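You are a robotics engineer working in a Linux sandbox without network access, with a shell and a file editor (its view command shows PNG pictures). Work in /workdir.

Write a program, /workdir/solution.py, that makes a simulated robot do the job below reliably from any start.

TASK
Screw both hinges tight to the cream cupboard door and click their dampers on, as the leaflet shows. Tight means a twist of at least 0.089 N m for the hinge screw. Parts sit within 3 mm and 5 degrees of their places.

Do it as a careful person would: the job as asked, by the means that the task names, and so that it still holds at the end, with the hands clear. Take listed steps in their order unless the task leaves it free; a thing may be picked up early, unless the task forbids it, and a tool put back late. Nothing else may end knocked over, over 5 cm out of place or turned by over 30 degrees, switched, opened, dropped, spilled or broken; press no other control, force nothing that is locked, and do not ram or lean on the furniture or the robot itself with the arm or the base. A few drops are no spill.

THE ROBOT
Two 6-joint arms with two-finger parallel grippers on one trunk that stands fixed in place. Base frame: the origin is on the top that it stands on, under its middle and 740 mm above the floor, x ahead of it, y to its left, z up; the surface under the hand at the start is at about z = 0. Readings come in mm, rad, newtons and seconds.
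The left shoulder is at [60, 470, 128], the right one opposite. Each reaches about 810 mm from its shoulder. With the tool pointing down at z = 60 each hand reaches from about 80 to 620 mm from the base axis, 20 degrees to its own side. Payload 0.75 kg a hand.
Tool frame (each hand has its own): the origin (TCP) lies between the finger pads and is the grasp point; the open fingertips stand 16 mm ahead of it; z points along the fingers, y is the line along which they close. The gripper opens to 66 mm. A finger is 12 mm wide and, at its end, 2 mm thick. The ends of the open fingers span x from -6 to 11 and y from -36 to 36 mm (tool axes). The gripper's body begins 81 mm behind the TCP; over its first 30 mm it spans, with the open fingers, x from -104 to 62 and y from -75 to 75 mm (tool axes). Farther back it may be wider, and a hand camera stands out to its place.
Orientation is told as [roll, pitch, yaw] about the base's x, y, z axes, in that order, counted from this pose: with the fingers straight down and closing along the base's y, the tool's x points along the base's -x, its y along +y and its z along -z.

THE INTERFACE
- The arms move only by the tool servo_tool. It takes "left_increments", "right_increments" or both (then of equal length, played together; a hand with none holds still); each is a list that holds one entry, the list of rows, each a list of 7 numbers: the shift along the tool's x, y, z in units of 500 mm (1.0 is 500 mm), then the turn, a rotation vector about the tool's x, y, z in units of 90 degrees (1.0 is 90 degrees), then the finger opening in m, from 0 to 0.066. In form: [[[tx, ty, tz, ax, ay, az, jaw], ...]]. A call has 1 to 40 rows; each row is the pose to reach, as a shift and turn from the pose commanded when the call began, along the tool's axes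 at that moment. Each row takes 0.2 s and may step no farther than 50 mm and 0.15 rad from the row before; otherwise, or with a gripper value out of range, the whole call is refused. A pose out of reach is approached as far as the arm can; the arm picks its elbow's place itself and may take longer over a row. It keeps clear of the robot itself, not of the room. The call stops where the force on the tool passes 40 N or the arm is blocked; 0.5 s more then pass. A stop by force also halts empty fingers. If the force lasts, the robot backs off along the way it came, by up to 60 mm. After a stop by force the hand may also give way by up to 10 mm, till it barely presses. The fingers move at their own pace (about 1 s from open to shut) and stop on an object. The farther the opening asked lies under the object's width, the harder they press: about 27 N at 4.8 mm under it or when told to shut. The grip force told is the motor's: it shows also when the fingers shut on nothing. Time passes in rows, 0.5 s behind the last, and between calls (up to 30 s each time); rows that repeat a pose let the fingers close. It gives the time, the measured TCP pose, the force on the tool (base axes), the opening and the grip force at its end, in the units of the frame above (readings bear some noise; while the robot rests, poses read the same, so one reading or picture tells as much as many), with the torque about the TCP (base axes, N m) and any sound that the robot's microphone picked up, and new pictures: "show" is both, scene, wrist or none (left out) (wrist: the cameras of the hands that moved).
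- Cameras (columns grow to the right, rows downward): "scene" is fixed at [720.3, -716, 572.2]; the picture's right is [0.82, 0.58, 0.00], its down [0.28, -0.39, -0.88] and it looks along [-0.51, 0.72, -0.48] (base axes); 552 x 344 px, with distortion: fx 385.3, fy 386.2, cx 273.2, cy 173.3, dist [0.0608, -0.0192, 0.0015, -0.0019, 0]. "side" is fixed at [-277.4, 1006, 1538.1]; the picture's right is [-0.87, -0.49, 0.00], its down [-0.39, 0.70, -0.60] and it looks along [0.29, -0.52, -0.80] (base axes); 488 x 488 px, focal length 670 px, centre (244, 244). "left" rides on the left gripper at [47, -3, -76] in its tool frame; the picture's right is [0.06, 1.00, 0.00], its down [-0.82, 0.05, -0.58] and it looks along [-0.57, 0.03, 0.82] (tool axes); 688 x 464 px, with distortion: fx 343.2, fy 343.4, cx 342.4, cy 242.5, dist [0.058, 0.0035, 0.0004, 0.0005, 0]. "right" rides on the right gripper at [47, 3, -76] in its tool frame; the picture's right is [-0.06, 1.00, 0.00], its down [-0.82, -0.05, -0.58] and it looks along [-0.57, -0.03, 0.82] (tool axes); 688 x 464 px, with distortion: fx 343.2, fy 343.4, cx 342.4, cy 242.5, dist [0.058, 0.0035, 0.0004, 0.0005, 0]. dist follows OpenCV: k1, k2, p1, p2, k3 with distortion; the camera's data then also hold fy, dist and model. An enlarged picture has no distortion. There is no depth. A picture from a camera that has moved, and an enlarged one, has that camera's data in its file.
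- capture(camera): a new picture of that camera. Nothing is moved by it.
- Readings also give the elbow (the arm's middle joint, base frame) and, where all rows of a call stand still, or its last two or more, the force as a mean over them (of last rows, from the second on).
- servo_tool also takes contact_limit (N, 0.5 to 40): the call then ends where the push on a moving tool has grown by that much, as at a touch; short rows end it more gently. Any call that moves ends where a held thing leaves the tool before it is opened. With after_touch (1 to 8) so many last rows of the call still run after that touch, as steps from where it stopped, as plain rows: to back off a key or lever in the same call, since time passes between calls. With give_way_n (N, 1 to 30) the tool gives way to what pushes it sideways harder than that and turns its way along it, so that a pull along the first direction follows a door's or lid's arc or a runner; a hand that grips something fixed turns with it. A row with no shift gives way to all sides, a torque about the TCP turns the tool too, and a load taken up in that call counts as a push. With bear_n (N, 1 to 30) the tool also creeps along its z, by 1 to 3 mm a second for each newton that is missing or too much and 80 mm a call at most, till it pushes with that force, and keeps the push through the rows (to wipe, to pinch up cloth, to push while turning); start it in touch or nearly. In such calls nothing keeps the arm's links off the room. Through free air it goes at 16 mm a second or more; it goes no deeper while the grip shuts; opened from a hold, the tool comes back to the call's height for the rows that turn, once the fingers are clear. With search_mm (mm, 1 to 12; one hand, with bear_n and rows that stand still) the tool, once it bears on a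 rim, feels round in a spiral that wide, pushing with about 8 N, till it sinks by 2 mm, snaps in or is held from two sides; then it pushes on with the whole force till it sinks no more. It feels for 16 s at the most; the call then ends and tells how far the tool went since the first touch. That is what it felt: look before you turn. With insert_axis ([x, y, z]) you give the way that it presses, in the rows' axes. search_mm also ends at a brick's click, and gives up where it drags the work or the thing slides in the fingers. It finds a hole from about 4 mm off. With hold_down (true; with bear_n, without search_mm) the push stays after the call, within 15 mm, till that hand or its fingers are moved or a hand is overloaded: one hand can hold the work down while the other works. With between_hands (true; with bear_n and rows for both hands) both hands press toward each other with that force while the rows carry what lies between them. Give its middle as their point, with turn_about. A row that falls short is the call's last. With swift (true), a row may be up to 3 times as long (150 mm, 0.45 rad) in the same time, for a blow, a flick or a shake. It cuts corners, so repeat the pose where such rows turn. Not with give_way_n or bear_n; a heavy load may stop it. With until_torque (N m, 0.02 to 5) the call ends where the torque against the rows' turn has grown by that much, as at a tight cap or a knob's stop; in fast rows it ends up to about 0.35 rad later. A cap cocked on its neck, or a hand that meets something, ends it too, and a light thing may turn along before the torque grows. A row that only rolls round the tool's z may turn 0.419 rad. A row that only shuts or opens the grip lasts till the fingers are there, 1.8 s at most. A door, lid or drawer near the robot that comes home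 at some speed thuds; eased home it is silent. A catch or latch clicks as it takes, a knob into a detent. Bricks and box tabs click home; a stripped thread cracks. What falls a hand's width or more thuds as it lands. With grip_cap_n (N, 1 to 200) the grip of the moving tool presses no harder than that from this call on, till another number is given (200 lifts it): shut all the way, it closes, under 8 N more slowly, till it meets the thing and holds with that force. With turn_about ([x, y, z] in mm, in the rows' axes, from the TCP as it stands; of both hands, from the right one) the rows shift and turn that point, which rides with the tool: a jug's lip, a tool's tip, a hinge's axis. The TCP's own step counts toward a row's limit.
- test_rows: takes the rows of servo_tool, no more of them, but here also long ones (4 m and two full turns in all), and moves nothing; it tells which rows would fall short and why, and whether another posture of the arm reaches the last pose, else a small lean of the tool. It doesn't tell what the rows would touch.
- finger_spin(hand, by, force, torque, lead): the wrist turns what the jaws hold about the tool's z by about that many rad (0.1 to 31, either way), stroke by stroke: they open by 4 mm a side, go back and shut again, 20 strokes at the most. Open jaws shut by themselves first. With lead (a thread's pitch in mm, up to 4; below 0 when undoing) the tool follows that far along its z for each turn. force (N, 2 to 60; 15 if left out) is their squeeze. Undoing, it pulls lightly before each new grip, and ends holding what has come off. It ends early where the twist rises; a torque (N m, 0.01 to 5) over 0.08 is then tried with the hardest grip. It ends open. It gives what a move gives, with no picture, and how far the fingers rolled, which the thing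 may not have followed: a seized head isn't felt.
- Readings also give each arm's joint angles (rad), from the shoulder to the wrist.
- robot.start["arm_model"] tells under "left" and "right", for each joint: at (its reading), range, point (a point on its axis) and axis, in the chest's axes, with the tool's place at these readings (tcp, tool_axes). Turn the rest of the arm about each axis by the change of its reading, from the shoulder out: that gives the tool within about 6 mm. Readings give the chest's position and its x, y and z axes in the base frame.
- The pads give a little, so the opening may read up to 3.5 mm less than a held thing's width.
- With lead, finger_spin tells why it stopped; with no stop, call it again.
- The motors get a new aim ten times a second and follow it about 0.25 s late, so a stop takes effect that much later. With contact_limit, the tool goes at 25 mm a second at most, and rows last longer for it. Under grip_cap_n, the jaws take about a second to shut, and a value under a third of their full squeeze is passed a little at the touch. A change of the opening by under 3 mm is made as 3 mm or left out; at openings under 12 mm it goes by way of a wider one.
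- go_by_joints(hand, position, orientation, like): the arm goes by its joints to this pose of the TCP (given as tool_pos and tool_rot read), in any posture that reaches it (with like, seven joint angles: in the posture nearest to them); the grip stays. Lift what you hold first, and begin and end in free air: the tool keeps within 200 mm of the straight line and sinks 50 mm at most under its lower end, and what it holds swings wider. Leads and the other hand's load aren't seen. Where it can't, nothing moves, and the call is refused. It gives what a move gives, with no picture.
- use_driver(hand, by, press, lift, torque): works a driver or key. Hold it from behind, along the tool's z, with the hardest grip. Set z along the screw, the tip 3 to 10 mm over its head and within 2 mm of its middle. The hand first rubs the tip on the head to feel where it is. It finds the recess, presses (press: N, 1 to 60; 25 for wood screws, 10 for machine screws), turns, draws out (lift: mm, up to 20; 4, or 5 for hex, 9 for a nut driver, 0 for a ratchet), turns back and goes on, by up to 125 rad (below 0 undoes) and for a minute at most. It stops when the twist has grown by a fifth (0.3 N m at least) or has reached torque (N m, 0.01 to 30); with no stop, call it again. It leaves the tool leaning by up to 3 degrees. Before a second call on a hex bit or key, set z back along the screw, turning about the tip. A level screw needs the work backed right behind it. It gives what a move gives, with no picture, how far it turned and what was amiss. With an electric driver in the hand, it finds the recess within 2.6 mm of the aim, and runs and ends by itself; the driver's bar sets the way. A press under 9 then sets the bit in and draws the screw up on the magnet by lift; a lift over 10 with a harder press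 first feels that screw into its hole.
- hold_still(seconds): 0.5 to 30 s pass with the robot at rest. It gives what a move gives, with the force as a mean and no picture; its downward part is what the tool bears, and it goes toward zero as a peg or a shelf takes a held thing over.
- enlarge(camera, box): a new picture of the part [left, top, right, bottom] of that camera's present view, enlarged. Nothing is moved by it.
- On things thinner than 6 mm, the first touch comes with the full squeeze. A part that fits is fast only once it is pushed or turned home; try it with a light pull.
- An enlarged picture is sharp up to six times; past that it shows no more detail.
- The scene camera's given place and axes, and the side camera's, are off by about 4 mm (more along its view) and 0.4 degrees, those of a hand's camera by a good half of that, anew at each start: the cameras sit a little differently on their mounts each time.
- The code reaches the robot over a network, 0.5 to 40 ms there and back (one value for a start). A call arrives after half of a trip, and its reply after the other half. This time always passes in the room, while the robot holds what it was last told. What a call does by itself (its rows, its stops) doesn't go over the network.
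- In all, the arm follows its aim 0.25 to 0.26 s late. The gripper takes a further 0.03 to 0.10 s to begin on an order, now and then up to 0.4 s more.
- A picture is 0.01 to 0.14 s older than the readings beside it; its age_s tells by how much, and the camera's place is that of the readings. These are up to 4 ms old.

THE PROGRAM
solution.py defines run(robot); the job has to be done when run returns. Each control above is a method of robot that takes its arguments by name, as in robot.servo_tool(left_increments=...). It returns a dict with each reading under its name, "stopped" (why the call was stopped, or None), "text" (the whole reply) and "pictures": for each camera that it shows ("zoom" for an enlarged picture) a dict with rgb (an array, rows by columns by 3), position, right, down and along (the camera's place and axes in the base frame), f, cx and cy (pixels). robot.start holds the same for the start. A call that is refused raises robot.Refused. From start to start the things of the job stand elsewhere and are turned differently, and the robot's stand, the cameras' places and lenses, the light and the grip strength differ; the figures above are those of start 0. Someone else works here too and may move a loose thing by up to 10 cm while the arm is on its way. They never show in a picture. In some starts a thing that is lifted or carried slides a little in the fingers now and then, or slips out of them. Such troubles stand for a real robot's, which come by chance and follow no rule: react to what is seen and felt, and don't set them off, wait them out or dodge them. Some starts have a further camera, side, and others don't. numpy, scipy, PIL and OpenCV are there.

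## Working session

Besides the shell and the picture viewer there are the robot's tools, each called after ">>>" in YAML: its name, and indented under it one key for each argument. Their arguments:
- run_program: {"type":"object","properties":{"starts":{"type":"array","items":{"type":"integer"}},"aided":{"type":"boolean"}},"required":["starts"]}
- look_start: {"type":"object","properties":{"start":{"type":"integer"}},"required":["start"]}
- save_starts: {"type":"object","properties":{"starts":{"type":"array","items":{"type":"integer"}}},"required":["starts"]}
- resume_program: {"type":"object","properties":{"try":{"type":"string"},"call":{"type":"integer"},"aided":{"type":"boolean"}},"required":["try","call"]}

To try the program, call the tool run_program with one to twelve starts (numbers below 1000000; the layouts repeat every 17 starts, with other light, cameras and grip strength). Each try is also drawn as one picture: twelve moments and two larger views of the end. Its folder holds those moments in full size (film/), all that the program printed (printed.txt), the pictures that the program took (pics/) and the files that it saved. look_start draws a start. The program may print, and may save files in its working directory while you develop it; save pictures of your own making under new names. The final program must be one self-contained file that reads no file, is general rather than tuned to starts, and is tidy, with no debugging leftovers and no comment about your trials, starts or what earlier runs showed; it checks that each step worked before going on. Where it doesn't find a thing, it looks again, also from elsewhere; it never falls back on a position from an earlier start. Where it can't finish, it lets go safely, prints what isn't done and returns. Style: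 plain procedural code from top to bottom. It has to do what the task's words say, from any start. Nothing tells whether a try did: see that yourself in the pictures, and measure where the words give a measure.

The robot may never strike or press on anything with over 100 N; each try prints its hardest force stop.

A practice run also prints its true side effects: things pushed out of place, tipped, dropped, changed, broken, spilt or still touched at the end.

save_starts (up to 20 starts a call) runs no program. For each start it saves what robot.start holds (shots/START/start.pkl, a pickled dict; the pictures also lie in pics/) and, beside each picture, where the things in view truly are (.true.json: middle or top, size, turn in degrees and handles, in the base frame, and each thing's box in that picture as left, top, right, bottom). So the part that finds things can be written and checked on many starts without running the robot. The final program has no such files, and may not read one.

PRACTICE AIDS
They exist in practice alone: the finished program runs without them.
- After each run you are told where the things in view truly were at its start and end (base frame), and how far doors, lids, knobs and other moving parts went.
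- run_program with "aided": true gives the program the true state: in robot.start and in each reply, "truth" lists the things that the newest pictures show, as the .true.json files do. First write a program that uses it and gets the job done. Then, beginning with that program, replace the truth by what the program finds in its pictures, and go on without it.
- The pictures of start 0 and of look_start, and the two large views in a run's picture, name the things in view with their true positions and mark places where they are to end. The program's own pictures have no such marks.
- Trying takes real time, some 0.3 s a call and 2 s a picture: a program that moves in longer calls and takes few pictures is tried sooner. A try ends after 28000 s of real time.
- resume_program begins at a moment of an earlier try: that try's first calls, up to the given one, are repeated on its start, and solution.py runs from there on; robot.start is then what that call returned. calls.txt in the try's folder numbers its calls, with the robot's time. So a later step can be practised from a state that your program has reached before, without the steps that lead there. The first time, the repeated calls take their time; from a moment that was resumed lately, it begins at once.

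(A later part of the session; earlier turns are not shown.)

```bash
cd /workdir && cat src/g_find.py m.py dev.py
```

```text
# ---------------------------------------------------------------- the kinds of parts, and finding them

LYING_SCREW = about_y(np.radians(-81))


def screw_grip(pitch):
    """The tool's pose on the head of a lying screw, with the fingertips just on the table."""
    return pose([0, 0, 1.4], LYING_SCREW.T @ attitude(np.pi, pitch)) @ pose([-1, 0, -11.8 - 2.6 * abs(pitch)])


def side_grips(point, pitches):
    return [pose(point, attitude(yaw, pitch)) for pitch in pitches for yaw in (np.pi, 0)]


def probes(*radii):
    """The offsets at which a place is tried, the likeliest first."""
    return np.vstack([np.zeros((1, 3))] + [ring([0, 0, 0], radius, 6)[0][[0, 3, 1, 4, 2, 5]] for radius in radii])


# For each kind: its shape and how it rests; the grain of its fit; its grips, the best first; its width in the fingers and
# their opening; how far over its place it is lined up, how exactly, and by how much it may stand proud once it is in.
HINGE = dict(name='hinge', model=hinge_model, fitted_model=hinge_model, colour='metal', size=108, patch=60, grain=2.0,
             hull=np.vstack([shell(-18, 19, -32, 32, -2, 0), shell(-16, 16, -16, 16, -14, -2), shell(-88, -14, -8, 8, 2, 16)]),
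             rests=[pose([0, 0, 17], about_y(-0.21)), pose([0, 0, 14])], wobble=[2, 0.05, 0.08],
             grips=side_grips([-35, 0, 17], (0, 0.3, -0.3, 0.55, -0.55)), width=16.2, opening=38, touch=0,
             slack=[3, 0.6, 3, 0.015, 0.1, 0.015], nose=[0, 0, -14], turns=[0], lead_in=14, accuracy=0.6, play=1.8, probes=probes(1.2))
SCREW = dict(name='screw', model=screw_model, fitted_model=started_model, colour='metal', size=20, patch=15, grain=0.6,
             hull=shell(-4, 4, -4, 4, -SCREW_LENGTH, HEAD_HEIGHT),
             rests=[pose([0, 0, 4.4], LYING_SCREW)], wobble=[0.4, 0.08, 0.08],
             grips=[screw_grip(pitch) for pitch in (0.61, 0.66, 0.56, 0.3, 0, -0.3)], width=7.9, opening=20, touch=3,
             slack=[1, 0.6, 0.5, 0.06, 0.1, 0.06], nose=[0, 0, -SCREW_LENGTH], turns=np.arange(30) * np.pi / 15, lead_in=8, accuracy=0.4, play=1.4, probes=probes(0.9, 1.6))
DAMPER = dict(name='damper', model=damper_model, fitted_model=damper_model, colour='orange', size=56, patch=27, grain=1.2,
              hull=shell(-21, 34, -11, 11, 0, DAMPER_TOP), rests=[pose()], wobble=[0.8, 0.02, 0.02],
              grips=side_grips([0, 0, 21], (0, 0.25, -0.25, 0.5, -0.5)), width=22.3, opening=42, touch=0,
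              slack=[3, 0.6, 2, 0.015, 0.08, 0.015], nose=[0, 0, 0], turns=[0], lead_in=10, accuracy=0.5, play=1.5, probes=probes(1.3))


def resting(place, yaw, rest):
    return pose(place * [1, 1, 0] + UP * FLOOR[cell_of(place)], about_z(yaw)) @ rest


def middle_of(kind, frame):
    return apply(frame, (kind['hull'].min(0) + kind['hull'].max(0)) / 2)


def lying_spread(kind):
    return [5, 5, *kind['wobble'], 0.15]


def hint(job, kind):
    """The likeliest place on the map for a loose part of this kind that has not been tried, or None."""
    seen = np.clip(job['votes'][kind['colour']] / 2, 0, 1) * job['occupied'] * job['bench']
    size = int(kind['patch'] / CELL) | 1
    alone = 1 - cv2.blur(job['occupied'].astype(np.float32), (3 * size, 3 * size))
    score = cv2.blur(seen.astype(np.float32), (size, size)) * alone * ~job['tried']
    return CELLS[np.unravel_index(score.argmax(), score.shape)] if score.max() > 0.08 else None


def inspect(robot, job, kind, place, radius):
    """Looks from above for a part that lies within a radius of a place. Gives its pose, or None."""
    target = resting(place, 0, pose([0, 0, 8]))[:3, 3]
    near = 140 + kind['size'] + radius / 2
    frames = [resting(place, yaw, rest) for yaw in np.arange(0, 2 * np.pi, 6 * kind['grain'] / kind['size']) for rest in kind['rests']]
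    for arm in sorted(job['arms'].values(), key=lambda arm: norm(shoulder_of(arm) - target)):
        arm['jaw'] = 66.0
        park(robot, job, other_arm(job, arm))
        posts = watch_posts(job, arm, target, (near, near + 30), 0, 0.3) or watch_posts(job, arm, target, (near, near + 90), 0, 0.7)
        if posts and travel(robot, job, arm, min((q for q, _ in posts), key=lambda q: effort(arm, q))):
            picture = zoom(robot, arm, target, radius + 0.7 * kind['size'])
            return match(picture, kind['model'], frames, radius, kind['grain'], lying_spread(kind), lying=True)
    return None


def find_part(robot, job, kind):
    """The pose of a loose part of this kind. The bench is surveyed anew when the map's hints run out."""
    for attempt in range(3):
        if attempt:
            survey_again(robot, job, job['bench'])
        for _ in range(8):
            place = hint(job, kind)
            if place is None:
                break
            job['tried'] |= disc(place, kind['patch'])
            frame = inspect(robot, job, kind, place, 8 + 0.4 * kind['size'])
            if frame is not None and job['bench'][cell_of(apply(frame, kind['hull']))].any():
                return frame
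    return None


def mark(job, kind, frame, there):
    """Enters a loose part in the map, or wipes its colour from it."""
    cells = footprint(apply(frame, kind['hull']), 5 if there else 12)
    job['votes'][kind['colour']][cells] = 3 * there
    job['occupied'] |= cells & there
    update_heights(job)


def mark_fitted(job, kind, frame):
    for point in apply(frame, kind['hull']):
        cells = disc(point, 9)
        job['tall'][cells] = np.maximum(job['tall'][cells], point[2])
    cells = footprint(apply(frame, kind['hull']), 4)
    job['occupied'] &= ~cells
    job['bench'] &= ~cells
    update_heights(job)
HINGE_SLOTS=[pose(b+UP*2.8) for b in BORES[::-1]]
SCREW_SLOTS=[pose(p+UP*12.6) for p in PILOTS]
DAMPER_SLOTS=[h@pose([SOCKET,0,10.8]) for h in HINGE_SLOTS]
def main(robot):
    job=new_job(robot)
    print('ready',get_ready(robot,job),[(len(a['views']),round(calibrate(a),2)) for a in job['arms'].values()])
    save(robot,'cal',job)
    if install(robot,job,HINGE,HINGE_SLOTS): return
    save(robot,'hinges',job)
    if install(robot,job,SCREW,SCREW_SLOTS): return
    save(robot,'screws',job)
# ---- dev only
import pickle, time, os
np.set_printoptions(precision=2,suppress=True,linewidth=200)
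LOG=[]; PICS=[]
class Spy:
    def __init__(s,robot,n=0): s.r=robot; s.start=robot.start; s.Refused=robot.Refused; s.n=n; s.truth=robot.start.get('truth'); s.t=robot.start.get('time')
    def __getattr__(s,name):
        def f(**k):
            s.n+=1
            r=getattr(s.r,name)(**k)
            if 'time' in r: s.t=r['time']
            LOG.append((s.n,name,k,{a:b for a,b in r.items() if a not in('pictures',)}))
            return r
        return f
def keep(robot,tag,p,**k):
    if p is not None: PICS.append(dict(p,tag=tag,n=robot.n,free=p['free'].astype(np.uint8),**k))
    return p
def save(robot,name,state):
    pickle.dump((robot.n,state,{k:{a:b for a,b in v.items()} for k,v in robot.start['pictures'].items()}),open(f'{name}.pkl','wb')); print('saved',name,'call',robot.n,'t',robot.t)
def load(robot,path):
    n,state,pics=pickle.load(open(path,'rb')); robot.n=n; robot.start=dict(robot.start,pictures=pics); return state
def dump():
    pickle.dump(LOG,open('log.pkl','wb')); pickle.dump(PICS,open('pics.pkl','wb'))
def say(robot,arm,tag='',goal=None,point=(0,0,16)):
    r=arm['reply']; h=arm['side']; t=tool_now(arm)
    print(robot.n,tag,h[0],'p',apply(t,point),'' if goal is None else 'miss %s %s'%(apply(t,point)-apply(goal,point),np.degrees(gap(t,goal)[3:])),'F',r[h+'_ft_force'],'w',r[h+'_grip_width'],r[h+'_gripper_force'],r['stopped'] or '')
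rad=np.radians

def spy_on(robot):
    """keeps every hand picture, tagged by its caller"""
    import sys
    g=globals(); dress0=g['dress']
    def dress1(p,arm):
        out=dress0(p,arm)
        PICS.append(dict(out,rgb=cv2.imencode('.jpg',out['rgb'],[cv2.IMWRITE_JPEG_QUALITY,97,cv2.IMWRITE_JPEG_SAMPLING_FACTOR,cv2.IMWRITE_JPEG_SAMPLING_FACTOR_444])[1],free=np.packbits(out['free']>0.5),tag=sys._getframe(2).f_code.co_name,n=robot.n,side=arm['side'],q=arm['q'],width=arm['width'],cream=arm.get('cream'),tool=tool_now(arm)))
        return out
    g['dress']=dress1
def show(v):
    if isinstance(v,np.ndarray) and v.shape==(4,4): return '<%s z%s x%s>'%(v[:3,3].round(1),v[:3,2],v[:3,0])
    if isinstance(v,dict): return v.get('name') or v.get('side','job')[0]
    if isinstance(v,(tuple,list)): return '('+' '.join(show(x) for x in v[:5])+')' if len(v)<6 else '[%d]'%len(v)
    if isinstance(v,(float,np.floating)): return '%.2f'%v
    return str(v)
OUT=[]
def note(*a): OUT.append(' '.join(x if isinstance(x,str) else show(x) for x in a))
def trace(robot):
    """logs the main steps to trace.txt"""
    g=globals()
    def wrap_(name,after):
        if name not in g: return
        f=g[name]
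        def w(*a,**k):
            n=robot.n; r=f(*a,**k); x=after(r,*a,**k)
            if x is not None: note('%d-%d'%(n,robot.n),name,*x)
            return r
        g[name]=w
    def fit_note(r,p,model,frames,radius,step,spread,axes,lying):
        if PICS: PICS[-1].setdefault('fits',[]).append((model.__name__,r[0],r[1],frames[0]))
        return model.__name__,'q',r[0],r[1],'d',gap(r[1],frames[0])[:3] if len(frames)<8 else ''
    wrap_('best_fit',fit_note)
    wrap_('hint',lambda r,j,k:(k,r))
    wrap_('survey_again',lambda r,*a:('',))
    wrap_('travel',lambda r,ro,j,a,q:None if r else ('FAILED',a,q,a['reply']['stopped']))
    wrap_('play',lambda r,ro,a,aims:None if r else ('STOP',a,a['reply']['stopped'],[k for k in a['reply'] if 'reach' in k],apply(tool_now(a),[0,0,16]),a['width']))
    wrap_('hover',lambda r,ro,a,goal,pt,*x:(a,r is not None,'at',apply(tool_now(a),pt),'miss',apply(tool_now(a),pt)-apply(goal,pt)))
    wrap_('check_grip',lambda r,ro,a:(a,r,'w',a['width'],a.get('held'),'nose',apply(a['held'],a['load']['nose']) if a['load'] else ''))
    wrap_('pick',lambda r,ro,j,a,k,f,gr:(a,k,r,f,'w',a['width']))
    wrap_('relay_way',lambda r,*a:(r[0],r[1],r[3]))
    wrap_('lay_down',lambda r,*a:(r,))
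    wrap_('seat',lambda r,ro,j,a,s:(a,r,s[:3,3],a['heard'],tool_now(a)@a['held']))
    wrap_('rise',lambda r,ro,a,h,*x:None)
    wrap_('fitted',lambda r,*a:(r[1],))
    wrap_('install',lambda r,ro,j,k,s:(k,'left',len(r),'t',robot.t))
    play0=g['play']
    import sys
    def play1(ro,a,aims):
        r=play0(ro,a,aims); who=sys._getframe(1).f_code.co_name
        if who in ('seat','pick','press_till_snap','feed','put_back'):
            note(str(robot.n),'  play in',who,'nose',apply(tool_now(a)@a['held'],a['load']['nose']),'tips',apply(tool_now(a),[0,0,16]),'F',a['reply'][a['side']+'_ft_force'],a['heard'])
        return r
    g['play']=play1
def rekind(job):
    for a in job['arms'].values():
        if a['load']: a['load']=globals()[a['load']['name'].upper()]
def run(robot):
    robot=Spy(robot); spy_on(robot); trace(robot)
    try: main(robot)
    finally: dump(); open('trace.txt','w').write('\n'.join(OUT)+'\n')
```

```bash
cd /workdir && cat src/a_geometry.py src/b_motion.py
```

```text
"""Fits two cup hinges to the cupboard door, screws them tight and clicks their dampers on.

Lengths are in mm and angles in rad. Poses are 4 x 4 matrices in the work frame: its origin
lies on the table under the middle of the door, x points away from the robot and z up.
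"""
import itertools

import cv2
import numpy as np
from scipy import ndimage
from scipy.optimize import least_squares
from scipy.spatial.distance import cdist
from scipy.spatial.transform import Rotation

# ---------------------------------------------------------------- geometry

UP = np.array([0.0, 0.0, 1.0])
DOWN = np.diag([-1.0, 1.0, -1.0])
inverse = np.linalg.inv
norm = np.linalg.norm


def turn(vector):
    return cv2.Rodrigues(np.array(vector, float))[0]


def turn_vector(rotation):
    return Rotation.from_matrix(rotation).as_rotvec()


def about_y(angle):
    c, s = np.cos(angle), np.sin(angle)
    return np.array([[c, 0, s], [0, 1, 0], [-s, 0, c]])


def about_z(angle):
    c, s = np.cos(angle), np.sin(angle)
    return np.array([[c, -s, 0], [s, c, 0], [0, 0, 1]])


def pose(position=(0, 0, 0), rotation=np.eye(3)):
    matrix = np.eye(4)
    matrix[:3, :3] = rotation
    matrix[:3, 3] = position
    return matrix


def apply(frame, points):
    return np.asarray(points, float) @ frame[:3, :3].T + frame[:3, 3]


def shifted(frame, shift):
    return pose(frame[:3, 3] + shift, frame[:3, :3])


def nudged(frame, change):
    """The frame moved by a shift and turned by a rotation vector about its own origin."""
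    return pose(frame[:3, 3] + change[:3], turn(change[3:]) @ frame[:3, :3])


def gap(goal, frame):
    """The change that nudges the frame onto the goal."""
    return np.r_[goal[:3, 3] - frame[:3, 3], turn_vector(goal[:3, :3] @ frame[:3, :3].T)]


def direction(vector):
    return vector / norm(vector)


def wrap(angle):
    return (angle + np.pi) % (2 * np.pi) - np.pi


def heading(vector):
    return np.arctan2(vector[1], vector[0])


def level(angle):
    return np.array([np.cos(angle), np.sin(angle), 0.0])


def attitude(yaw, pitch=0.0, roll=0.0):
    """A tool rotation. At a positive pitch the fingers point back, toward the hand camera's side."""
    return about_z(yaw) @ about_y(pitch) @ turn([roll, 0, 0]) @ DOWN


def grid(xs, ys, zs):
    return np.stack(np.meshgrid(xs, ys, zs, indexing='ij'), -1).reshape(-1, 3).astype(float)


# ---------------------------------------------------------------- the arms' kinematics

SHOULDER = {'left': np.array([60.0, 470.0, 128.0]), 'right': np.array([60.0, -470.0, 128.0])}
UPPER_ARM = np.array([59.5, 0.0, 300.0])
FOREARM = 300.0
HAND = 199.8
LOWEST = np.array([-3.05, -1.81, 0.42, -3.05, -1.83, -3.05])
HIGHEST = np.array([3.05, 1.22, 3.1, 3.05, 2.19, 3.05])
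MOUNT = {'left': pose([47, -2.8, -75.7], turn([-0.48984, -0.4622, 1.4595])),
         'right': pose([47, 2.8, -75.7], turn([-0.46875, -0.4986, 1.5743]))}


def chain(side, q):
    """Elbow, wrist, tool pose and joint axes in the base frame, as the motors read them."""
    waist = about_z(q[0])
    forearm = waist @ about_y(q[1] + q[2])
    rolled = forearm @ about_z(q[3])
    hand = rolled @ about_y(q[4]) @ about_z(q[5])
    elbow = SHOULDER[side] + waist @ about_y(q[1]) @ UPPER_ARM
    wrist = elbow + FOREARM * forearm[:, 2]
    axes = np.array([UP, waist[:, 1], waist[:, 1], forearm[:, 2], rolled[:, 1], hand[:, 2]])
    return elbow, wrist, pose(wrist + HAND * hand[:, 2], hand), axes


def forward(side, q):
    return chain(side, q)[2]


def backward(side, tool, bent=1):
    """The elbow-up joint angles for a tool pose, with the wrist bent down (1) or up (-1).

    Beyond reach the arm comes out straight.
    """
    reach = tool[:3, 3] - HAND * tool[:3, 2] - SHOULDER[side]
    upper, span = norm(UPPER_ARM), norm(reach)
    kink = np.arctan2(UPPER_ARM[0], UPPER_ARM[2])
    bend = np.arccos(np.clip((span ** 2 - upper ** 2 - FOREARM ** 2) / (2 * upper * FOREARM), -1, 1))
    lift = np.arctan2(norm(reach[:2]), reach[2]) - np.arctan2(FOREARM * np.sin(bend), upper + FOREARM * np.cos(bend))
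    rest = (about_z(heading(reach)) @ about_y(lift + bend)).T @ tool[:3, :3]
    return np.array([heading(reach), lift - kink, bend + kink, heading(bent * rest[:, 2]),
                     bent * np.arccos(np.clip(rest[2, 2], -1, 1)), np.arctan2(bent * rest[2, 1], -bent * rest[2, 0])])


def loads(side, q):
    """The torque of the arm's own weight on each joint, roughly, in N m."""
    elbow, wrist, tool, axes = chain(side, q)
    masses = np.array([1.0, 0.9, 0.8])
    centres = np.array([(SHOULDER[side] + elbow) / 2, (elbow + wrist) / 2, apply(tool, [-10, 0, 80 - HAND])])
    pivots = np.array([SHOULDER[side], SHOULDER[side], elbow, wrist, wrist, wrist])
    carried = np.array([[1, 1, 1], [1, 1, 1], [0, 1, 1], [0, 0, 1], [0, 0, 1], [0, 0, 1]]) * masses
    levers = carried @ centres - carried.sum(1)[:, None] * pivots
    return 9.81e-3 * (axes[:, 1] * levers[:, 0] - axes[:, 0] * levers[:, 1])


def true_joints(arm, q):
    return q + arm['offset'] + arm['flex'] * loads(arm['side'], q)


def tool_at(arm, q):
    """Where the tool truly is when the motors read q."""
    return arm['base'] @ forward(arm['side'], true_joints(arm, q))


def joints_for(arm, tool):
    """What the motors read when the tool truly is at this pose."""
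    q = backward(arm['side'], inverse(arm['base']) @ tool, arm['bent']) - arm['offset']
    return q - arm['flex'] * loads(arm['side'], q)


def within_range(q, margin=0.05):
    return bool(np.all(q > LOWEST + margin) and np.all(q < HIGHEST - margin) and abs(q[4]) > 0.2 + margin)


def tool_now(arm):
    return tool_at(arm, arm['q'])


def camera_now(arm):
    return tool_now(arm) @ arm['mount']


# ---------------------------------------------------------------- moving an arm

SAG = np.array([0, -1.2, -9.5, 0, 0, 0]) * 1e-3
SAG_PER_LOAD = np.array([0, -2.6, 0, -17, -8, 0]) * 1e-3
FRICTION = np.array([4.5, 4.1, 7.0, 1.5, 1.0, 4.0]) * 1e-3
FRICTION_PER_LOAD = np.array([0, 1.13, 0, 0, 0, 0]) * 1e-3
COMPLIANCE = np.array([13.2, 3.0, 4.0, 13.6, 6.5, 80.0]) * 1e-3      # rad for each N m
STEP = np.array([1.6, 1.6, 2.5, 0.4, 0.4, 2.5]) * 1e-3      # the least that a joint can be moved by
DRIFT_LIMIT = np.array([8, 8, 6, 0.05, 0.05, 0.05])


def new_arm(side, reply):
    arm = dict(side=side, base=np.eye(4), offset=np.zeros(6), flex=np.zeros(6), mount=MOUNT[side],
               drag=np.zeros((2, 6)), jaw=66.0, load=None, weight=0.0, heard='', synced=False,
               views=[], creams=[], fit=np.zeros(24))
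    take_readings(arm, reply)
    arm['aim'] = arm['q'] + lag(arm, arm['q'], np.zeros(6))
    return arm


def take_readings(arm, reply):
    side = arm['side']
    rotation = Rotation.from_euler('xyz', reply[side + '_tool_rot']).as_matrix() @ DOWN
    arm['bent'] = 1 if reply[side + '_joint angles'][5] >= 0 else -1
    arm['q'] = backward(side, pose(reply[side + '_tool_pos'], rotation), arm['bent'])
    arm['width'] = float(reply[side + '_grip_width'])
    arm['heard'] += str(reply.get('heard', ''))
    arm['reply'] = reply


def lag(arm, q, way):
    """How far the aim has to lead each joint that moves this way (-1, 0 or 1) against sag and friction."""
    weight = loads(arm['side'], q)
    learned = (arm['drag'][0] * (1 - way) + arm['drag'][1] * (1 + way)) / 2
    return (SAG + SAG_PER_LOAD * weight + (FRICTION + FRICTION_PER_LOAD * abs(weight)) * way + learned
            + strain(arm, q, UP * arm['weight']))


def strain(arm, q, force, point=(0, 0, 0)):
    """How far the aim has to lead the joints for a point of the tool to push with this force."""
    elbow, wrist, tool, axes = chain(arm['side'], q)
    levers = apply(tool, point) - np.array([SHOULDER[arm['side']]] * 2 + [elbow] + [wrist] * 3)
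    return COMPLIANCE * (axes * np.cross(levers / 1000, force)).sum(1)


def synchronise(robot, arm):
    """Gives the motors a known aim again after a call that changed it. For free air only."""
    aim = arm['q'] + lag(arm, arm['q'], np.zeros(6))
    tool = forward(arm['side'], aim)
    angles = Rotation.from_matrix(tool[:3, :3] @ DOWN).as_euler('xyz')
    try:
        reply = robot.go_by_joints(hand=arm['side'], position=tool[:3, 3].tolist(), orientation=angles.tolist(),
                                   like=list(arm['reply'][arm['side'] + '_joint angles']))
    except robot.Refused:
        return
    take_readings(arm, reply)
    arm['aim'], arm['synced'] = aim, not reply['stopped']


def lose_aim(arm):
    arm['aim'], arm['synced'] = arm['q'] + lag(arm, arm['q'], np.zeros(6)), False


def play(robot, arm, aims):
    """Sends the motors through these aims, one a row. False if the arm was stopped on its way."""
    side, steps, last = arm['side'], [], arm['aim']
    for aim in aims:
        change = gap(forward(side, aim), forward(side, last))
        count = int(max(norm(change[:3]) / 42, norm(change[3:]) / 0.13, abs(aim - last).max() / 0.13)) + 1
        steps += [last + (aim - last) * (i + 1) / count for i in range(count)]
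        last = aim
    while steps:
        origin, rows = inverse(forward(side, arm['aim'])), []
        while steps and len(rows) < 40 and (not rows or norm(rows[-1][3:6]) < 1.6):
            arm['aim'] = steps.pop(0)
            row = origin @ forward(side, arm['aim'])
            rows.append(np.r_[row[:3, 3] / 500, turn_vector(row[:3, :3]) / (np.pi / 2), arm['jaw'] / 1000].tolist())
        reply = robot.servo_tool(**{side + '_increments': [rows]})
        take_readings(arm, reply)
        if reply['stopped'] or any('out of reach' in key for key in reply):
            lose_aim(arm)
            return False
    return True


def leads(arm, start, path):
    """The aims that take the joints from start through a list of readings, ahead by their lag."""
    aims, way, last = [], np.zeros(6), start
    for i, q in enumerate(path):
        ahead = path[min(i + 1, len(path) - 1)] - last
        moving = abs(ahead) > STEP
        way, last = np.where(moving, np.sign(ahead), way), np.where(moving, q, last)
        aims.append(q + lag(arm, q, way))
    return aims


def eased(count):
    """Fractions of a way that starts briskly and ends gently."""
    t = np.arange(1, count + 1) / count
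    return 1 - (1 - t) ** 2 * (1 + t)


def swing(robot, arm, stops):
    """Turns the joints evenly through a list of readings, and learns their lag at its end anew."""
    path, last = [], arm['q']
    for q in stops:
        change = q - last
        length = norm(gap(forward(arm['side'], q), forward(arm['side'], last))[:3])
        path += [last + change * t for t in eased(int(max(abs(change).max() / 0.1, length / 32)) + 2)]
        last = q
    if not play(robot, arm, leads(arm, arm['q'], path)):
        return False
    miss = np.clip(last - arm['q'], -0.008, 0.008) * (abs(change) > 0.04)
    arm['drag'] += miss * np.array([np.where(change < 0, 0.4, 0.15), np.where(change > 0, 0.4, 0.15)])
    return True


def slide(robot, arm, goal, speed=12.0):
    """Moves the tool along a straight line, by about speed mm a row."""
    here = tool_now(arm)
    change = gap(goal, here)
    count = int(max(norm(change[:3]), norm(change[3:]) * 200) / speed) + 2
    path = [joints_for(arm, nudged(here, change * t)) for t in eased(count)]
    return all(within_range(q, 0.0) for q in path) and play(robot, arm, leads(arm, arm['q'], path))


def rise(robot, arm, height, speed=12.0):
    return slide(robot, arm, shifted(tool_now(arm), UP * height), speed)


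def stroke(arm, end, depth):
    """The aims that rise, swing a little aside and come straight down to a pose, and those that go on by a depth."""
    aside, height = np.cross(UP, level(arm['q'][0])), tool_now(arm)[2, 3] - end[2, 3]
    way = [(up, off) for up, off in ((3, 0), (10, 0), (16, 3)) if up > height]
    way += [(20, 7), (20, 3.5), (18, 0), (13.5, 0), (9, 0), (4.5, 0), (0, 0)]
    beyond = [(-down, 0) for down in np.linspace(0, depth, int(depth / 2.5) + 2)[1:]]
    path = [joints_for(arm, shifted(end, UP * up + aside * off)) for up, off in way + beyond]
    aims = leads(arm, arm['q'], path) if all(within_range(q, 0.0) for q in path) else []
    return aims[:len(way)], aims[len(way):]


def hover(robot, arm, goal, point, tolerance, depth):
    """Comes down on the goal again and again till a point of the tool is right over its place.

    The joints stick and slip on short ways, but end alike after like strokes.
    Gives the aims that go on down by the depth, or None if the arm can't get there.
    """
    correction, hub = np.zeros(6), pose(point)
    for attempt, gain in enumerate((0.8, 0.6, 0.4, 0.3, 0.3, 0.3, 0.3, 0.3)):
        approach, plunge = stroke(arm, nudged(goal @ hub, correction) @ inverse(hub), depth)
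        if not approach or not play(robot, arm, approach):
            return None
        miss = gap(goal @ hub, tool_now(arm) @ hub)
        if norm(miss[:2]) < tolerance * (1 + 0.15 * attempt) and abs(miss[2]) < tolerance + 1:
            break
        correction = np.clip(correction + miss * gain, -DRIFT_LIMIT, DRIFT_LIMIT)
    return plunge


def relax(robot, arm):
    """Stops pressing, and stays in place."""
    return play(robot, arm, [arm['q'] + lag(arm, arm['q'], np.zeros(6))] * 2)


def set_jaw(robot, arm, width):
    """Opens or shuts the fingers and waits till they rest."""
    arm['jaw'] = float(width)
    for _ in range(4):
        before = arm['width']
        play(robot, arm, [arm['aim']] * 3)
        if abs(arm['width'] - width) < 1.0 or abs(arm['width'] - before) < 0.4:
            break
```

```bash
cd /workdir && cat src/d_parts.py src/e_room.py
```

```text
# ---------------------------------------------------------------- the shapes of the parts

HINGE_ARM_TOP = 16.0
SOCKET = -49.7
DAMPER_TOP = 17.1
SCREW_LENGTH = 15.0
HEAD_HEIGHT = 4.0
BLOCK_TOP = 70.0


def flat_edges(parts):
    points, normals = (np.vstack(column) for column in zip(*parts))
    return points, normals, np.cross(normals, UP)


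def hinge_edges():
    """The edges of a hinge's upper faces. Its origin is on the flange over the cup; its arm runs along -x."""
    half = [(19.4, 11.7), (14, 28.5), (12.5, 31), (10, 32), (1.5, 32), (-1, 30.7), (-2.2, 28.3), (-5.8, 19),
            (-15.6, 14.2), (-17.3, 12.5)]
    flange = outline([(x, -y) for x, y in half[::-1]] + half, 0, 3.0)
    pocket = outline(rectangle(-13.2, 12.2, -9.5, 9.5), 0, 3.0)
    parts = [(points[points[:, 0] > limit], normals[points[:, 0] > limit])
             for (points, normals), limit in ((flange, -17), (pocket, -6))]
    parts += [outline(rectangle(-88.3, -20.3, -8.4, 8.4), HINGE_ARM_TOP, 3.0),
              outline(rectangle(SOCKET - 7.2, SOCKET + 7.2, -4.5, 4.5), HINGE_ARM_TOP, 3.0)]
    parts += [ring(place, 3.05, 14) for place in SCREW_PLACES]
    parts += [ring([x, 0, HINGE_ARM_TOP], 3.4, 14) for x in (-66, -81)]
    return flat_edges(parts)


HINGE_EDGES = hinge_edges()


def hinge_model(eye):
    """The edges of the hinge that its own arm does not hide from an eye in its frame."""
    points = HINGE_EDGES[0]
    seen = np.ones(len(points), bool)
    for height in (2.0, 9.0, HINGE_ARM_TOP):
        crossing = points + (eye - points) * (height / max(eye[2], 30.0))
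        seen &= (points[:, 2] > 1) | (crossing[:, 0] > -17) | (abs(crossing[:, 1]) > 9.5)
    return [column[seen] for column in HINGE_EDGES]


def silhouette(solids, eye, spacing):
    """The outline, as an eye sees it, of convex solids that are each given by their corner points."""
    view = (solids[0].mean(0) - eye) / norm(solids[0].mean(0) - eye)
    right = np.cross(view, np.eye(3)[abs(view).argmin()])
    axes = np.array([right, np.cross(view, right)]) / norm(right)

    def flat(points):
        return ((points - eye) @ axes.T / ((points - eye) @ view)[:, None] * 1000).astype(np.float32)

    hulls = [solid[cv2.convexHull(flat(solid), returnPoints=False).ravel()] for solid in solids]
    edges = []
    for hull in hulls:
        sides = np.roll(hull, -1, 0) - hull
        ends = np.cumsum(norm(sides, axis=1))
        marks = np.arange(spacing / 2, ends[-1], spacing)
        side = np.searchsorted(ends, marks)
        tangents = sides[side] / norm(sides[side], axis=1)[:, None]
        points = hull[side] + sides[side] - tangents * (ends[side] - marks)[:, None]
        others = [flat(other) for other in hulls if other is not hull]
        clear = [all(cv2.pointPolygonTest(other, tuple(p.tolist()), True) < -1 for other in others) for p in flat(points)]
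        edges.append(np.c_[points, np.cross(tangents, view), tangents][clear])
    return np.hsplit(np.vstack(edges), 3)


def turned_solid(profile):
    return np.vstack([ring([0, 0, z], radius, 16)[0] for z, radius in profile])


def box_solid(x, y, z0, z1, rounding=0.0):
    """The corner points of a box with rounded edges that stands round the z axis."""
    ball = grid(*[[-1, 0, 1]] * 3)
    ball = ball[norm(ball, axis=1) > 0]
    corners = grid([rounding - x, x - rounding], [rounding - y, y - rounding], [z0 + rounding, z1 - rounding])
    return (corners[:, None] + rounding * ball / norm(ball, axis=1)[:, None]).reshape(-1, 3)


HEAD_SOLID = turned_solid([(0, 4.5), (2.7, 4.5), (3.6, 4.0), (HEAD_HEIGHT, 3.2)])
SCREW_SOLIDS = [HEAD_SOLID, turned_solid([(0, 2.35), (1.5 - SCREW_LENGTH, 2.35), (-SCREW_LENGTH, 1.65)])]
DAMPER_SOLIDS = [box_solid(21, 11.4, 7, DAMPER_TOP, 1.6), box_solid(18, 11.4, 0, 9, 0.3),
                 turned_solid([(19, 4), (33, 4), (34, 3)]) @ about_y(np.pi / 2).T + [0, 0, 12.3]]
BIT_SOLIDS = [turned_solid([(0, 0.9), (6.5, 2.9), (23.5, 2.9)]), turned_solid([(23.5, 3.4), (60, 3.4)])]
HANDLE_SOLID = box_solid(21, 21, 110, 220, 6)


def screw_model(eye):
    """A screw's outline. Its origin is under its head, and its tip points along -z."""
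    return silhouette(SCREW_SOLIDS, eye, 0.7)


def started_model(eye):
    """What shows of a screw that stands in its hole."""
    edges = screw_model(eye)
    return [column[edges[0][:, 2] > -8] for column in edges]


def head_model(eye):
    return silhouette([HEAD_SOLID], eye, 0.5)


def damper_model(eye):
    """A damper's outline. Its origin is under the middle of its body, and its plunger points along x."""
    return silhouette(DAMPER_SOLIDS, eye, 1.5)


def handle_model(eye):
    """The outline of the electric driver's handle. The driver's origin is at its tip, and z runs up its shaft."""
    return silhouette([HANDLE_SOLID], eye, 2.5)


def bit_model(eye):
    edges = silhouette(BIT_SOLIDS, eye, 0.7)
    return [column[edges[0][:, 2] < 26] for column in edges]


def hole_model(eye):
    """The rim of the driver's hole in the tool block."""
    return flat_edges([ring([0, 0, 0], 5.7, 32)])


# ---------------------------------------------------------------- fitting shapes to pictures


def contrast(picture, sigma):
    """The picture's colours on a scale where equal ratios are equal steps, with hue stressed."""
    red, green, blue = np.log(blurred(picture['rgb'], sigma) + 12).transpose(2, 0, 1)
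    return np.dstack([green, 2.5 * (red - green), 1.5 * (green - blue)])


def edge_pixels(picture, model, frame):
    """The model's edge points in its own frame, their pixels and their normals in the picture."""
    local, normals, tangents = model(apply(inverse(frame), picture['pose'][:3, 3]))
    return (local, *edge_normals(picture, apply(frame, local), normals @ frame[:3, :3].T, tangents @ frame[:3, :3].T))


def fit_edges(picture, model, frame, spread, reaches, axes):
    """Moves a frame till its model's edges lie on those in the picture.

    spread tells how far the frame may be off along and about the given axes; reaches are in mm.
    Returns the frame and the share of the edges in view that were found.
    """
    image, change, share = contrast(picture, 1.0), np.zeros(6), 0.0

    def moved(values):
        return nudged(frame, ((values * spread).reshape(2, 3) @ axes.T).ravel())

    for reach in reaches:
        local, pixels, across = edge_pixels(picture, model, moved(change))
        scale = picture['f'] / np.mean((apply(moved(change), local) - picture['pose'][:3, 3]) @ picture['pose'][:3, 2])
        span = max(reach * scale, 2.0)
        offsets = np.linspace(-span, span, int(4 * span) + 1)
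        line = pixels[:, None] + offsets[:, None] * across[:, None]
        step = norm(sample(image, line + 1.2 * across[:, None]) - sample(image, line - 1.2 * across[:, None]), axis=-1)
        offset, strength = peaks(np.minimum(step, 0.15 + 0.3 * step) * (1 - 0.5 * (offsets / span) ** 2), offsets)
        visible = sample(picture['free'], line[:, [0, -1]]).min(1) > 0.9
        good = visible & (strength > 0.04) & (abs(offset) < 0.9 * span)
        if good.sum() < 12:
            return frame, 0.0
        seen = pixels + offset[:, None] * across

        def errors(values):
            return ((project(picture, apply(moved(values), local[good])) - seen[good]) * across[good]).sum(1) / scale

        def cost(values):
            miss = errors(values) / (reach / 4)
            return np.r_[np.sign(miss) * np.sqrt(np.log1p(miss ** 2)), values]

        change = least_squares(cost, change, max_nfev=10).x
        share = np.sum(abs(errors(change)) < 0.6 * span / scale) / visible.sum()
    return moved(change), share


def edge_maps(picture, shrink):
    """How clear an edge the shrunk picture has at each pixel, for eight directions of its normal."""
    image = cv2.resize(contrast(picture, max(0.6, 0.6 * shrink)), None, fx=1 / shrink, fy=1 / shrink, interpolation=cv2.INTER_AREA)
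    free = cv2.resize(picture['free'].astype(np.float32), image.shape[1::-1], interpolation=cv2.INTER_AREA)
    dx, dy = (cv2.Sobel(image, cv2.CV_32F, *order, scale=0.125) for order in ((1, 0), (0, 1)))
    slopes = np.array([norm(dx * np.cos(a) + dy * np.sin(a), axis=-1) for a in np.arange(8) * np.pi / 8])
    clear = np.maximum(slopes - 1.5 * np.roll(slopes, 4, 0), 0)
    return clear / (clear + 0.03) * free


def search(picture, model, frames, radius, step, lying):
    """Slides each frame's model about the picture by up to radius mm. Gives (score, frame) pairs, the best first.

    A frame that is lying keeps its height; any other keeps its distance from the camera.
    """
    eye, along = picture['pose'][:3, 3], picture['pose'][:3, 2]
    middle = model(apply(inverse(frames[0]), eye))[0].mean(0)
    scale = picture['f'] / max((apply(frames[0], middle) - eye) @ along, 30)
    shrink = max(1.0, step * scale)
    half = int(radius * scale / shrink) + 1
    maps = np.pad(edge_maps(picture, shrink), ((0, 0), (half, half), (half, half)))
    size, results = 2 * half + 1, []
    for frame in frames:
        local, pixels, across = edge_pixels(picture, model, frame)
        ways = np.round(np.arctan2(across[:, 1], across[:, 0]) * 8 / np.pi).astype(int) % 8
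        total = np.zeros((size, size), np.float32)
        for (x, y), way in zip(np.round((pixels + 0.5) / shrink - 0.5).astype(int), ways):
            if 0 <= y <= maps.shape[1] - size and 0 <= x <= maps.shape[2] - size:
                total += maps[way, y:y + size, x:x + size]
        offset = (np.array(np.unravel_index(total.argmax(), total.shape))[::-1] - half) * shrink
        centre = apply(frame, middle)
        pixel = project(picture, centre) + offset
        found = on_plane(picture, pixel, centre[2]) if lying else eye + rays(picture, pixel) * ((centre - eye) @ along)
        in_view = max(sample(picture['free'], pixels + offset).sum(), 0.6 * len(local))
        results.append((total.max() / in_view, shifted(frame, found[0] - centre)))
    return sorted(results, key=lambda result: -result[0])


def best_fit(picture, model, frames, radius, step, spread, axes, lying):
    """How well the model fits the picture near one of the frames at best, and its pose there."""
    fits = []
    for _, frame in search(picture, model, frames, radius, step, lying)[:3]:
        frame, share = fit_edges(picture, model, frame, np.array(spread), step * np.array([3.0, 1.6, 0.9, 0.6]), axes)
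        fits.append((share * search(picture, model, [frame], 0, step, lying)[0][0], frame))
    return max(fits, key=lambda fit: fit[0])


def match(picture, model, frames, radius, step, spread, axes=np.eye(3), lying=False):
    """The pose near one of the frames at which the model shows in the picture, or None. step is its grain, in mm."""
    if picture is None:
        return None
    quality, frame = best_fit(picture, model, frames, radius, step, spread, axes, lying)
    return frame if quality > 0.2 else None


def crossing(sights):
    """The point nearest to several lines of sight, each given by its eye and a point on it."""
    ways = [(point - eye) / norm(point - eye) for eye, point in sights]
    across = [np.eye(3) - np.outer(way, way) for way in ways]
    return np.linalg.solve(sum(across), sum(matrix @ eye for matrix, (eye, _) in zip(across, sights)))


# ---------------------------------------------------------------- a height map of the bench, and routes over it

CELL = 3.0
CORNER = np.array([-450.0, -720.0, 0.0])
CELLS = grid(np.arange(270), np.arange(480), [0]).reshape(270, 480, 3) * CELL + CORNER
FLOOR = np.where(np.all(abs(CELLS[..., :2]) < DOOR_HALF, -1), DOOR_TOP, 0.0)
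LOW = 32.0          # no loose part or batten is higher
TALL = 275.0        # nothing on the bench is higher
PARKED = {1: np.array([0, -0.49, 1.68, 0, 1.65, 0]), -1: np.array([0, -0.7, 2.3, 0, -0.45, 0])}


def cell_of(points):
    index = np.round((np.asarray(points)[..., :2] - CORNER[:2]) / CELL).astype(int)
    return np.clip(index[..., 0], 0, FLOOR.shape[0] - 1), np.clip(index[..., 1], 0, FLOOR.shape[1] - 1)


def disc(centre, radius):
    return norm(CELLS[..., :2] - np.asarray(centre)[:2], axis=-1) < radius


def widened(heights, margin):
    size = 2 * int(round(margin / CELL)) + 1
    return cv2.dilate(heights.astype(np.float32), cv2.getStructuringElement(cv2.MORPH_ELLIPSE, (size, size)))


def footprint(points, margin):
    mask = np.zeros(FLOOR.shape, np.uint8)
    cv2.fillConvexPoly(mask, cv2.convexHull(np.column_stack(cell_of(points)[::-1]).astype(np.int32)), 1)
    return widened(mask, margin) > 0


def update_heights(job):
    job['heights'] = np.maximum(job['tall'], FLOOR + LOW * job['occupied'])
    job['padded'] = widened(job['heights'], 15)
    job['roomy'] = np.maximum(job['padded'], LOW) + 8


def shell(x0, x1, y0, y1, z0, z1, spacing=16):
    """Points on the faces of a box."""
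    points = grid(*[np.linspace(a, b, int((b - a) / spacing) + 2) for a, b in ((x0, x1), (y0, y1), (z0, z1))])
    return points[np.any((points == [x0, y0, z0]) | (points == [x1, y1, z1]), axis=1)]


HAND_POINTS = np.vstack([shell(-25, 25, -75, 75, -97, -72), shell(41, 62, -12, 12, -93, -70),
                         shell(-118, -40, -23, 23, -136, -92), shell(-36, 36, -36, 36, -235, -100, 30)])


def body_points(arm, q):
    """Points on the hand, on what it holds and, last, on the forearm, when the motors read q."""
    corners = np.hstack([finger_points(arm['jaw'] or arm['width'], sign).reshape(4, 4, 3) for sign in (-1, 1)])
    fingers = [a + (b - a) * t for a, b in zip(corners, corners[1:]) for t in np.arange(5) / 5]
    load = [] if arm['load'] is None else [apply(arm['held'], arm['load']['hull'])]
    elbow, wrist, tool, _ = chain(arm['side'], true_joints(arm, q))
    forearm = np.linspace(wrist, elbow, 8)[:, None] + 36 * grid([-1, 1], [-1, 1], [-1])
    return apply(arm['base'], np.vstack([apply(tool, np.vstack([HAND_POINTS] + fingers + load)), forearm.reshape(-1, 3)]))


def shoulder_of(arm):
    return apply(arm['base'], SHOULDER[arm['side']])


def other_arm(job, arm):
    return job['arms']['left' if arm['side'] == 'right' else 'right']


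def is_clear(arm, q, heights, others=None):
    """Whether the arm keeps over these heights, and away from its own shoulder and from some other points."""
    points = body_points(arm, q)
    if np.any(points[:, 2] < heights[cell_of(points)]):
        return False
    upper_arm = apply(arm['base'], np.linspace(SHOULDER[arm['side']] - UP * 100, chain(arm['side'], q)[0], 12))
    return cdist(points[:-32:2], upper_arm).min() > 62 and (others is None or cdist(points[::3], others).min() > 45)


def other_points(job, arm):
    other = other_arm(job, arm)
    return body_points(other, other['q'])[::2]


def lifted(arm, q, height):
    """The joints with the hand raised: straight up if it can be, else by the shoulder alone."""
    tool = tool_at(arm, q)
    straight = joints_for(arm, shifted(tool, UP * height))
    if within_range(straight) and abs(straight - q).max() < 1.2:
        return straight
    return q - np.array([0, height / max(norm((tool[:3, 3] - shoulder_of(arm))[:2]), 250), 0, 0, 0, 0])


def route(job, arm, goal):
    """The stops of a low way to the goal's joint readings that touches nothing, or None."""
    others = other_points(job, arm)

    def open_leg(start, end):
        count = int(abs(end - start).max() / 0.04) + 1
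        steps = sorted(np.arange(count + 1) / count, key=lambda t: abs(t - 0.5))
        return all(is_clear(arm, start + (end - start) * t, job['roomy'], others) for t in steps)

    if not is_clear(arm, goal, FLOOR - 9, others):
        return None
    ends = [[up for up in (lifted(arm, q, height) for height in (0, 15, 30, 55, 90, 140, 200, 280))
             if within_range(up, 0.0) and open_leg(up, up)] for q in (arm['q'], goal)]
    pairs = sorted(itertools.product(*map(enumerate, ends)), key=lambda pair: pair[0][0] + pair[1][0])
    drawn_back = [np.r_[q[0], PARKED[arm['bent']][1:]] for q in (arm['q'], (arm['q'] + goal) / 2, goal)]
    for via in ([], drawn_back[1:2], drawn_back[::2]):
        for (_, up), (_, over) in pairs:
            stops = [up] + via + [over]
            if all(open_leg(a, b) for a, b in zip(stops, stops[1:])):
                stops = [arm['q']] + stops + [goal]
                return [b for a, b in zip(stops, stops[1:]) if abs(b - a).max() > 1e-4]
    return None


def travel(robot, job, arm, goal):
    """Takes the arm to these joint readings; the other one makes way. False if there is no way or it was stopped."""
    if not arm['synced']:
        synchronise(robot, arm)
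    stops, other = route(job, arm, goal), other_arm(job, arm)
    if stops is None and other['load'] is None:
        way_out = route(job, other, PARKED[other['bent']])
        if way_out and swing(robot, other, way_out):
            stops = route(job, arm, goal)
    return stops is not None and (not stops or swing(robot, arm, stops))


def park(robot, job, arm):
    return abs(arm['q'] - PARKED[arm['bent']]).max() < 0.1 or travel(robot, job, arm, PARKED[arm['bent']])


def effort(arm, q):
    return abs(q - arm['q']) @ [2, 2, 1.5, 1, 1, 0.6]


def leaned(yaw, toward, angle):
    """A tool rotation with the fingers swung from straight down toward a heading."""
    return turn(np.cross(-UP, level(toward)) * angle) @ attitude(yaw)


def aimed(arm, target, rotation, distance, slant):
    """The tool pose that puts the camera this far from a target, on a line of sight that slants from the fingers."""
    sight = np.array([-np.sin(slant), 0, np.cos(slant)])
    return pose(target - rotation @ (sight * distance + arm['mount'][:3, 3]), rotation)


def viewpoints(job, arm, tools):
    """The joint readings of those tool poses that the arm can take with room to spare."""
    others = other_points(job, arm)
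    for tool in tools:
        q = joints_for(arm, tool)
        if within_range(q, 0.1) and is_clear(arm, q, job['roomy'], others):
            yield q




def in_sight(job, arm, eye, target):
    """Whether neither the things on the bench nor the other arm come between an eye and a target."""
    line = np.linspace(eye, target + (eye - target) * 50 / norm(eye - target), 30)
    return np.all(line[:, 2] > job['heights'][cell_of(line)]) and cdist(line, other_points(job, arm)).min() > 22


def watch_posts(job, arm, target, distances, steepest, flattest):
    """Joint readings from which the camera sees a target, each with its line of sight, between two angles from the vertical."""
    random, posts = job['random'], []
    tools = (aimed(arm, target, leaned(*random.uniform(-np.pi, np.pi, 2), random.uniform(0, 1.2)),
                   random.uniform(*distances), random.uniform(0.27, 0.45)) for _ in range(4000))
    tools = (tool for tool in tools
             if steepest < np.arccos(direction(apply(tool, arm['mount'][:3, 3]) - target)[2]) < flattest)
    for q in itertools.islice(viewpoints(job, arm, tools), 60):
        eye = apply(tool_at(arm, q), arm['mount'][:3, 3])
        if in_sight(job, arm, eye, target):
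            posts.append((q, target - eye))
    return posts
```

```bash
cd /workdir && cat viz.py; ls runs | tail -8; ls runs/041_start1; wc -l runs/041_start*/trace.txt
```

```text
from lib import *
def unpack(p):
    if p['rgb'].ndim==3: return p
    rgb=cv2.imdecode(p['rgb'],1); return dict(p,rgb=rgb,free=np.unpackbits(p['free'])[:rgb.shape[0]*rgb.shape[1]].reshape(rgb.shape[:2]).astype(np.float32))
def pics(run,tag=None): return [unpack(p) for p in pickle.load(open(f'runs/{run}/pics.pkl','rb')) if tag is None or p['tag'] in (tag if isinstance(tag,(list,tuple)) else [tag])]
def sheet(ims,cols=2,scale=1.,out='v/a.png'):
    ims=[cv2.resize(np.ascontiguousarray(i),None,fx=scale,fy=scale,interpolation=cv2.INTER_CUBIC if scale>1 else cv2.INTER_AREA) for i in ims]
    h=max(i.shape[0] for i in ims); w=max(i.shape[1] for i in ims); rows=(len(ims)+cols-1)//cols
    M=np.zeros((rows*h,cols*w,3),np.uint8)
    for k,i in enumerate(ims): M[k//cols*h:k//cols*h+i.shape[0],k%cols*w:k%cols*w+i.shape[1]]=i if i.ndim==3 else i[...,None]
    cv2.imwrite(out,M[...,::-1])
def dots(p,P,col=(0,255,0),im=None,r=1):
    im=p['rgb'].copy() if im is None else im
    for u in project(p,P).reshape(-1,2):
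        if abs(u).max()<5000: cv2.circle(im,tuple((u*16).astype(int).tolist()),int(r*16),col,-1,cv2.LINE_AA,4)
    return im
def flat(p,F,x0,x1,y0,y1,s=8,g=10):
    xs=np.arange(x0,x1,1/s); ys=np.arange(y1,y0,-1/s); X,Y=np.meshgrid(xs,ys)
    im=np.ascontiguousarray(sample(p['rgb'],project(p,apply(F,np.stack([X,Y,0*X],-1)))))
    if g:
        for x in np.arange(np.ceil(x0/g)*g,x1,g):
            for y in np.arange(np.ceil(y0/g)*g,y1,g): cv2.drawMarker(im,(int(round((x-x0)*s)),int(round((y1-y)*s))),(0,255,0),cv2.MARKER_CROSS,15 if x==0 and y==0 else 5)
    return im
def tri(obs):
    A=np.zeros((3,3));b=np.zeros(3);L=[]
    for p,u in obs:
        d=rays(p,u)[0]; d/=norm(d); M=np.eye(3)-np.outer(d,d); A+=M; b+=M@p['pose'][:3,3]; L.append((M,p['pose'][:3,3]))
    x=np.linalg.solve(A,b); return x,[round(norm(M@(x-o)),2) for M,o in L]
def state(run,name): return pickle.load(open(f'runs/{run}/{name}.pkl','rb'))[1]
def hmap(H):
    lv=np.digitize(H,[1,13,19,23,33,46,76,121,181,236]); pal=np.array([[0,0,0],[0,0,200],[60,60,60],[0,140,255],[0,220,220],[0,220,0],[200,220,0],[255,160,0],[255,60,0],[255,0,200],[255,255,255]],np.uint8)
    return pal[lv][::-1,::-1]
import json,glob
def truths(s):
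    th={}
    for f in glob.glob(f'shots/{s}/pics/*.true.json'):
        for t in json.load(open(f))['things']: th[(t['name'],tuple(t['centre']))]=t
    T=list(th.values()); d=[t for t in T if t['name']=='cupboard door'][0]['centre']
    for t in T: t['p']=np.array(t['centre'])-[d[0],d[1],0]
    return T,d
def replay(run):
    j=state(run,'cal')
    for a in j['arms'].values(): calibrate(a)
    j.update(tall=np.full(FLOOR.shape, TALL), occupied=np.ones(FLOOR.shape, bool), sightings=np.zeros(FLOOR.shape),votes={colour: np.zeros(FLOOR.shape) for colour in COLOUR_HEIGHTS})
    left, right = j['arms'].values()
    ahead, aside, _ = np.moveaxis(apply(inverse(left['base']), CELLS), -1, 0)
    j['bench'] = ((ahead > 30) & (ahead < 720) & (abs(aside) < 620) & (disc(shoulder_of(left), 680) | disc(shoulder_of(right), 680) | (FLOOR > 0)))
    for p in pics(run,'survey'):
        a=j['arms'][p['side']]; p['pose']=tool_at(a,p['q'])@a['mount']; note_picture(j,a,p)
    map_tall_things(j); return j
def vmap(j,T=()):
    im=hmap(j['heights'])[::-1,::-1]//2
    m=j['votes']['metal']*j['occupied']; o=j['votes']['orange']*j['occupied']
    im[m>0]=(200,200,0); im[m>1]=(255,255,255); im[o>0]=(255,0,0); im[~j['bench']]//=2
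    im=np.ascontiguousarray(im)
    for t in T:
        if t['name']=='hinge screw': cv2.circle(im,tuple(int(v) for v in cell_of(t['p'])[::-1]),8,(0,255,0),1)
    return im[::-1,::-1]
039_start4
039_start5
039_start7
041_start0
041_start1
041_start16
041_start2
041_start4
cal.pkl
calls.txt
film
film.png
hinges.pkl
log.pkl
pics
pics.pkl
printed.txt
solution.py
trace.txt
   315 runs/041_start0/trace.txt
   503 runs/041_start1/trace.txt
   317 runs/041_start16/trace.txt
   402 runs/041_start2/trace.txt
   304 runs/041_start4/trace.txt
  1841 total
```

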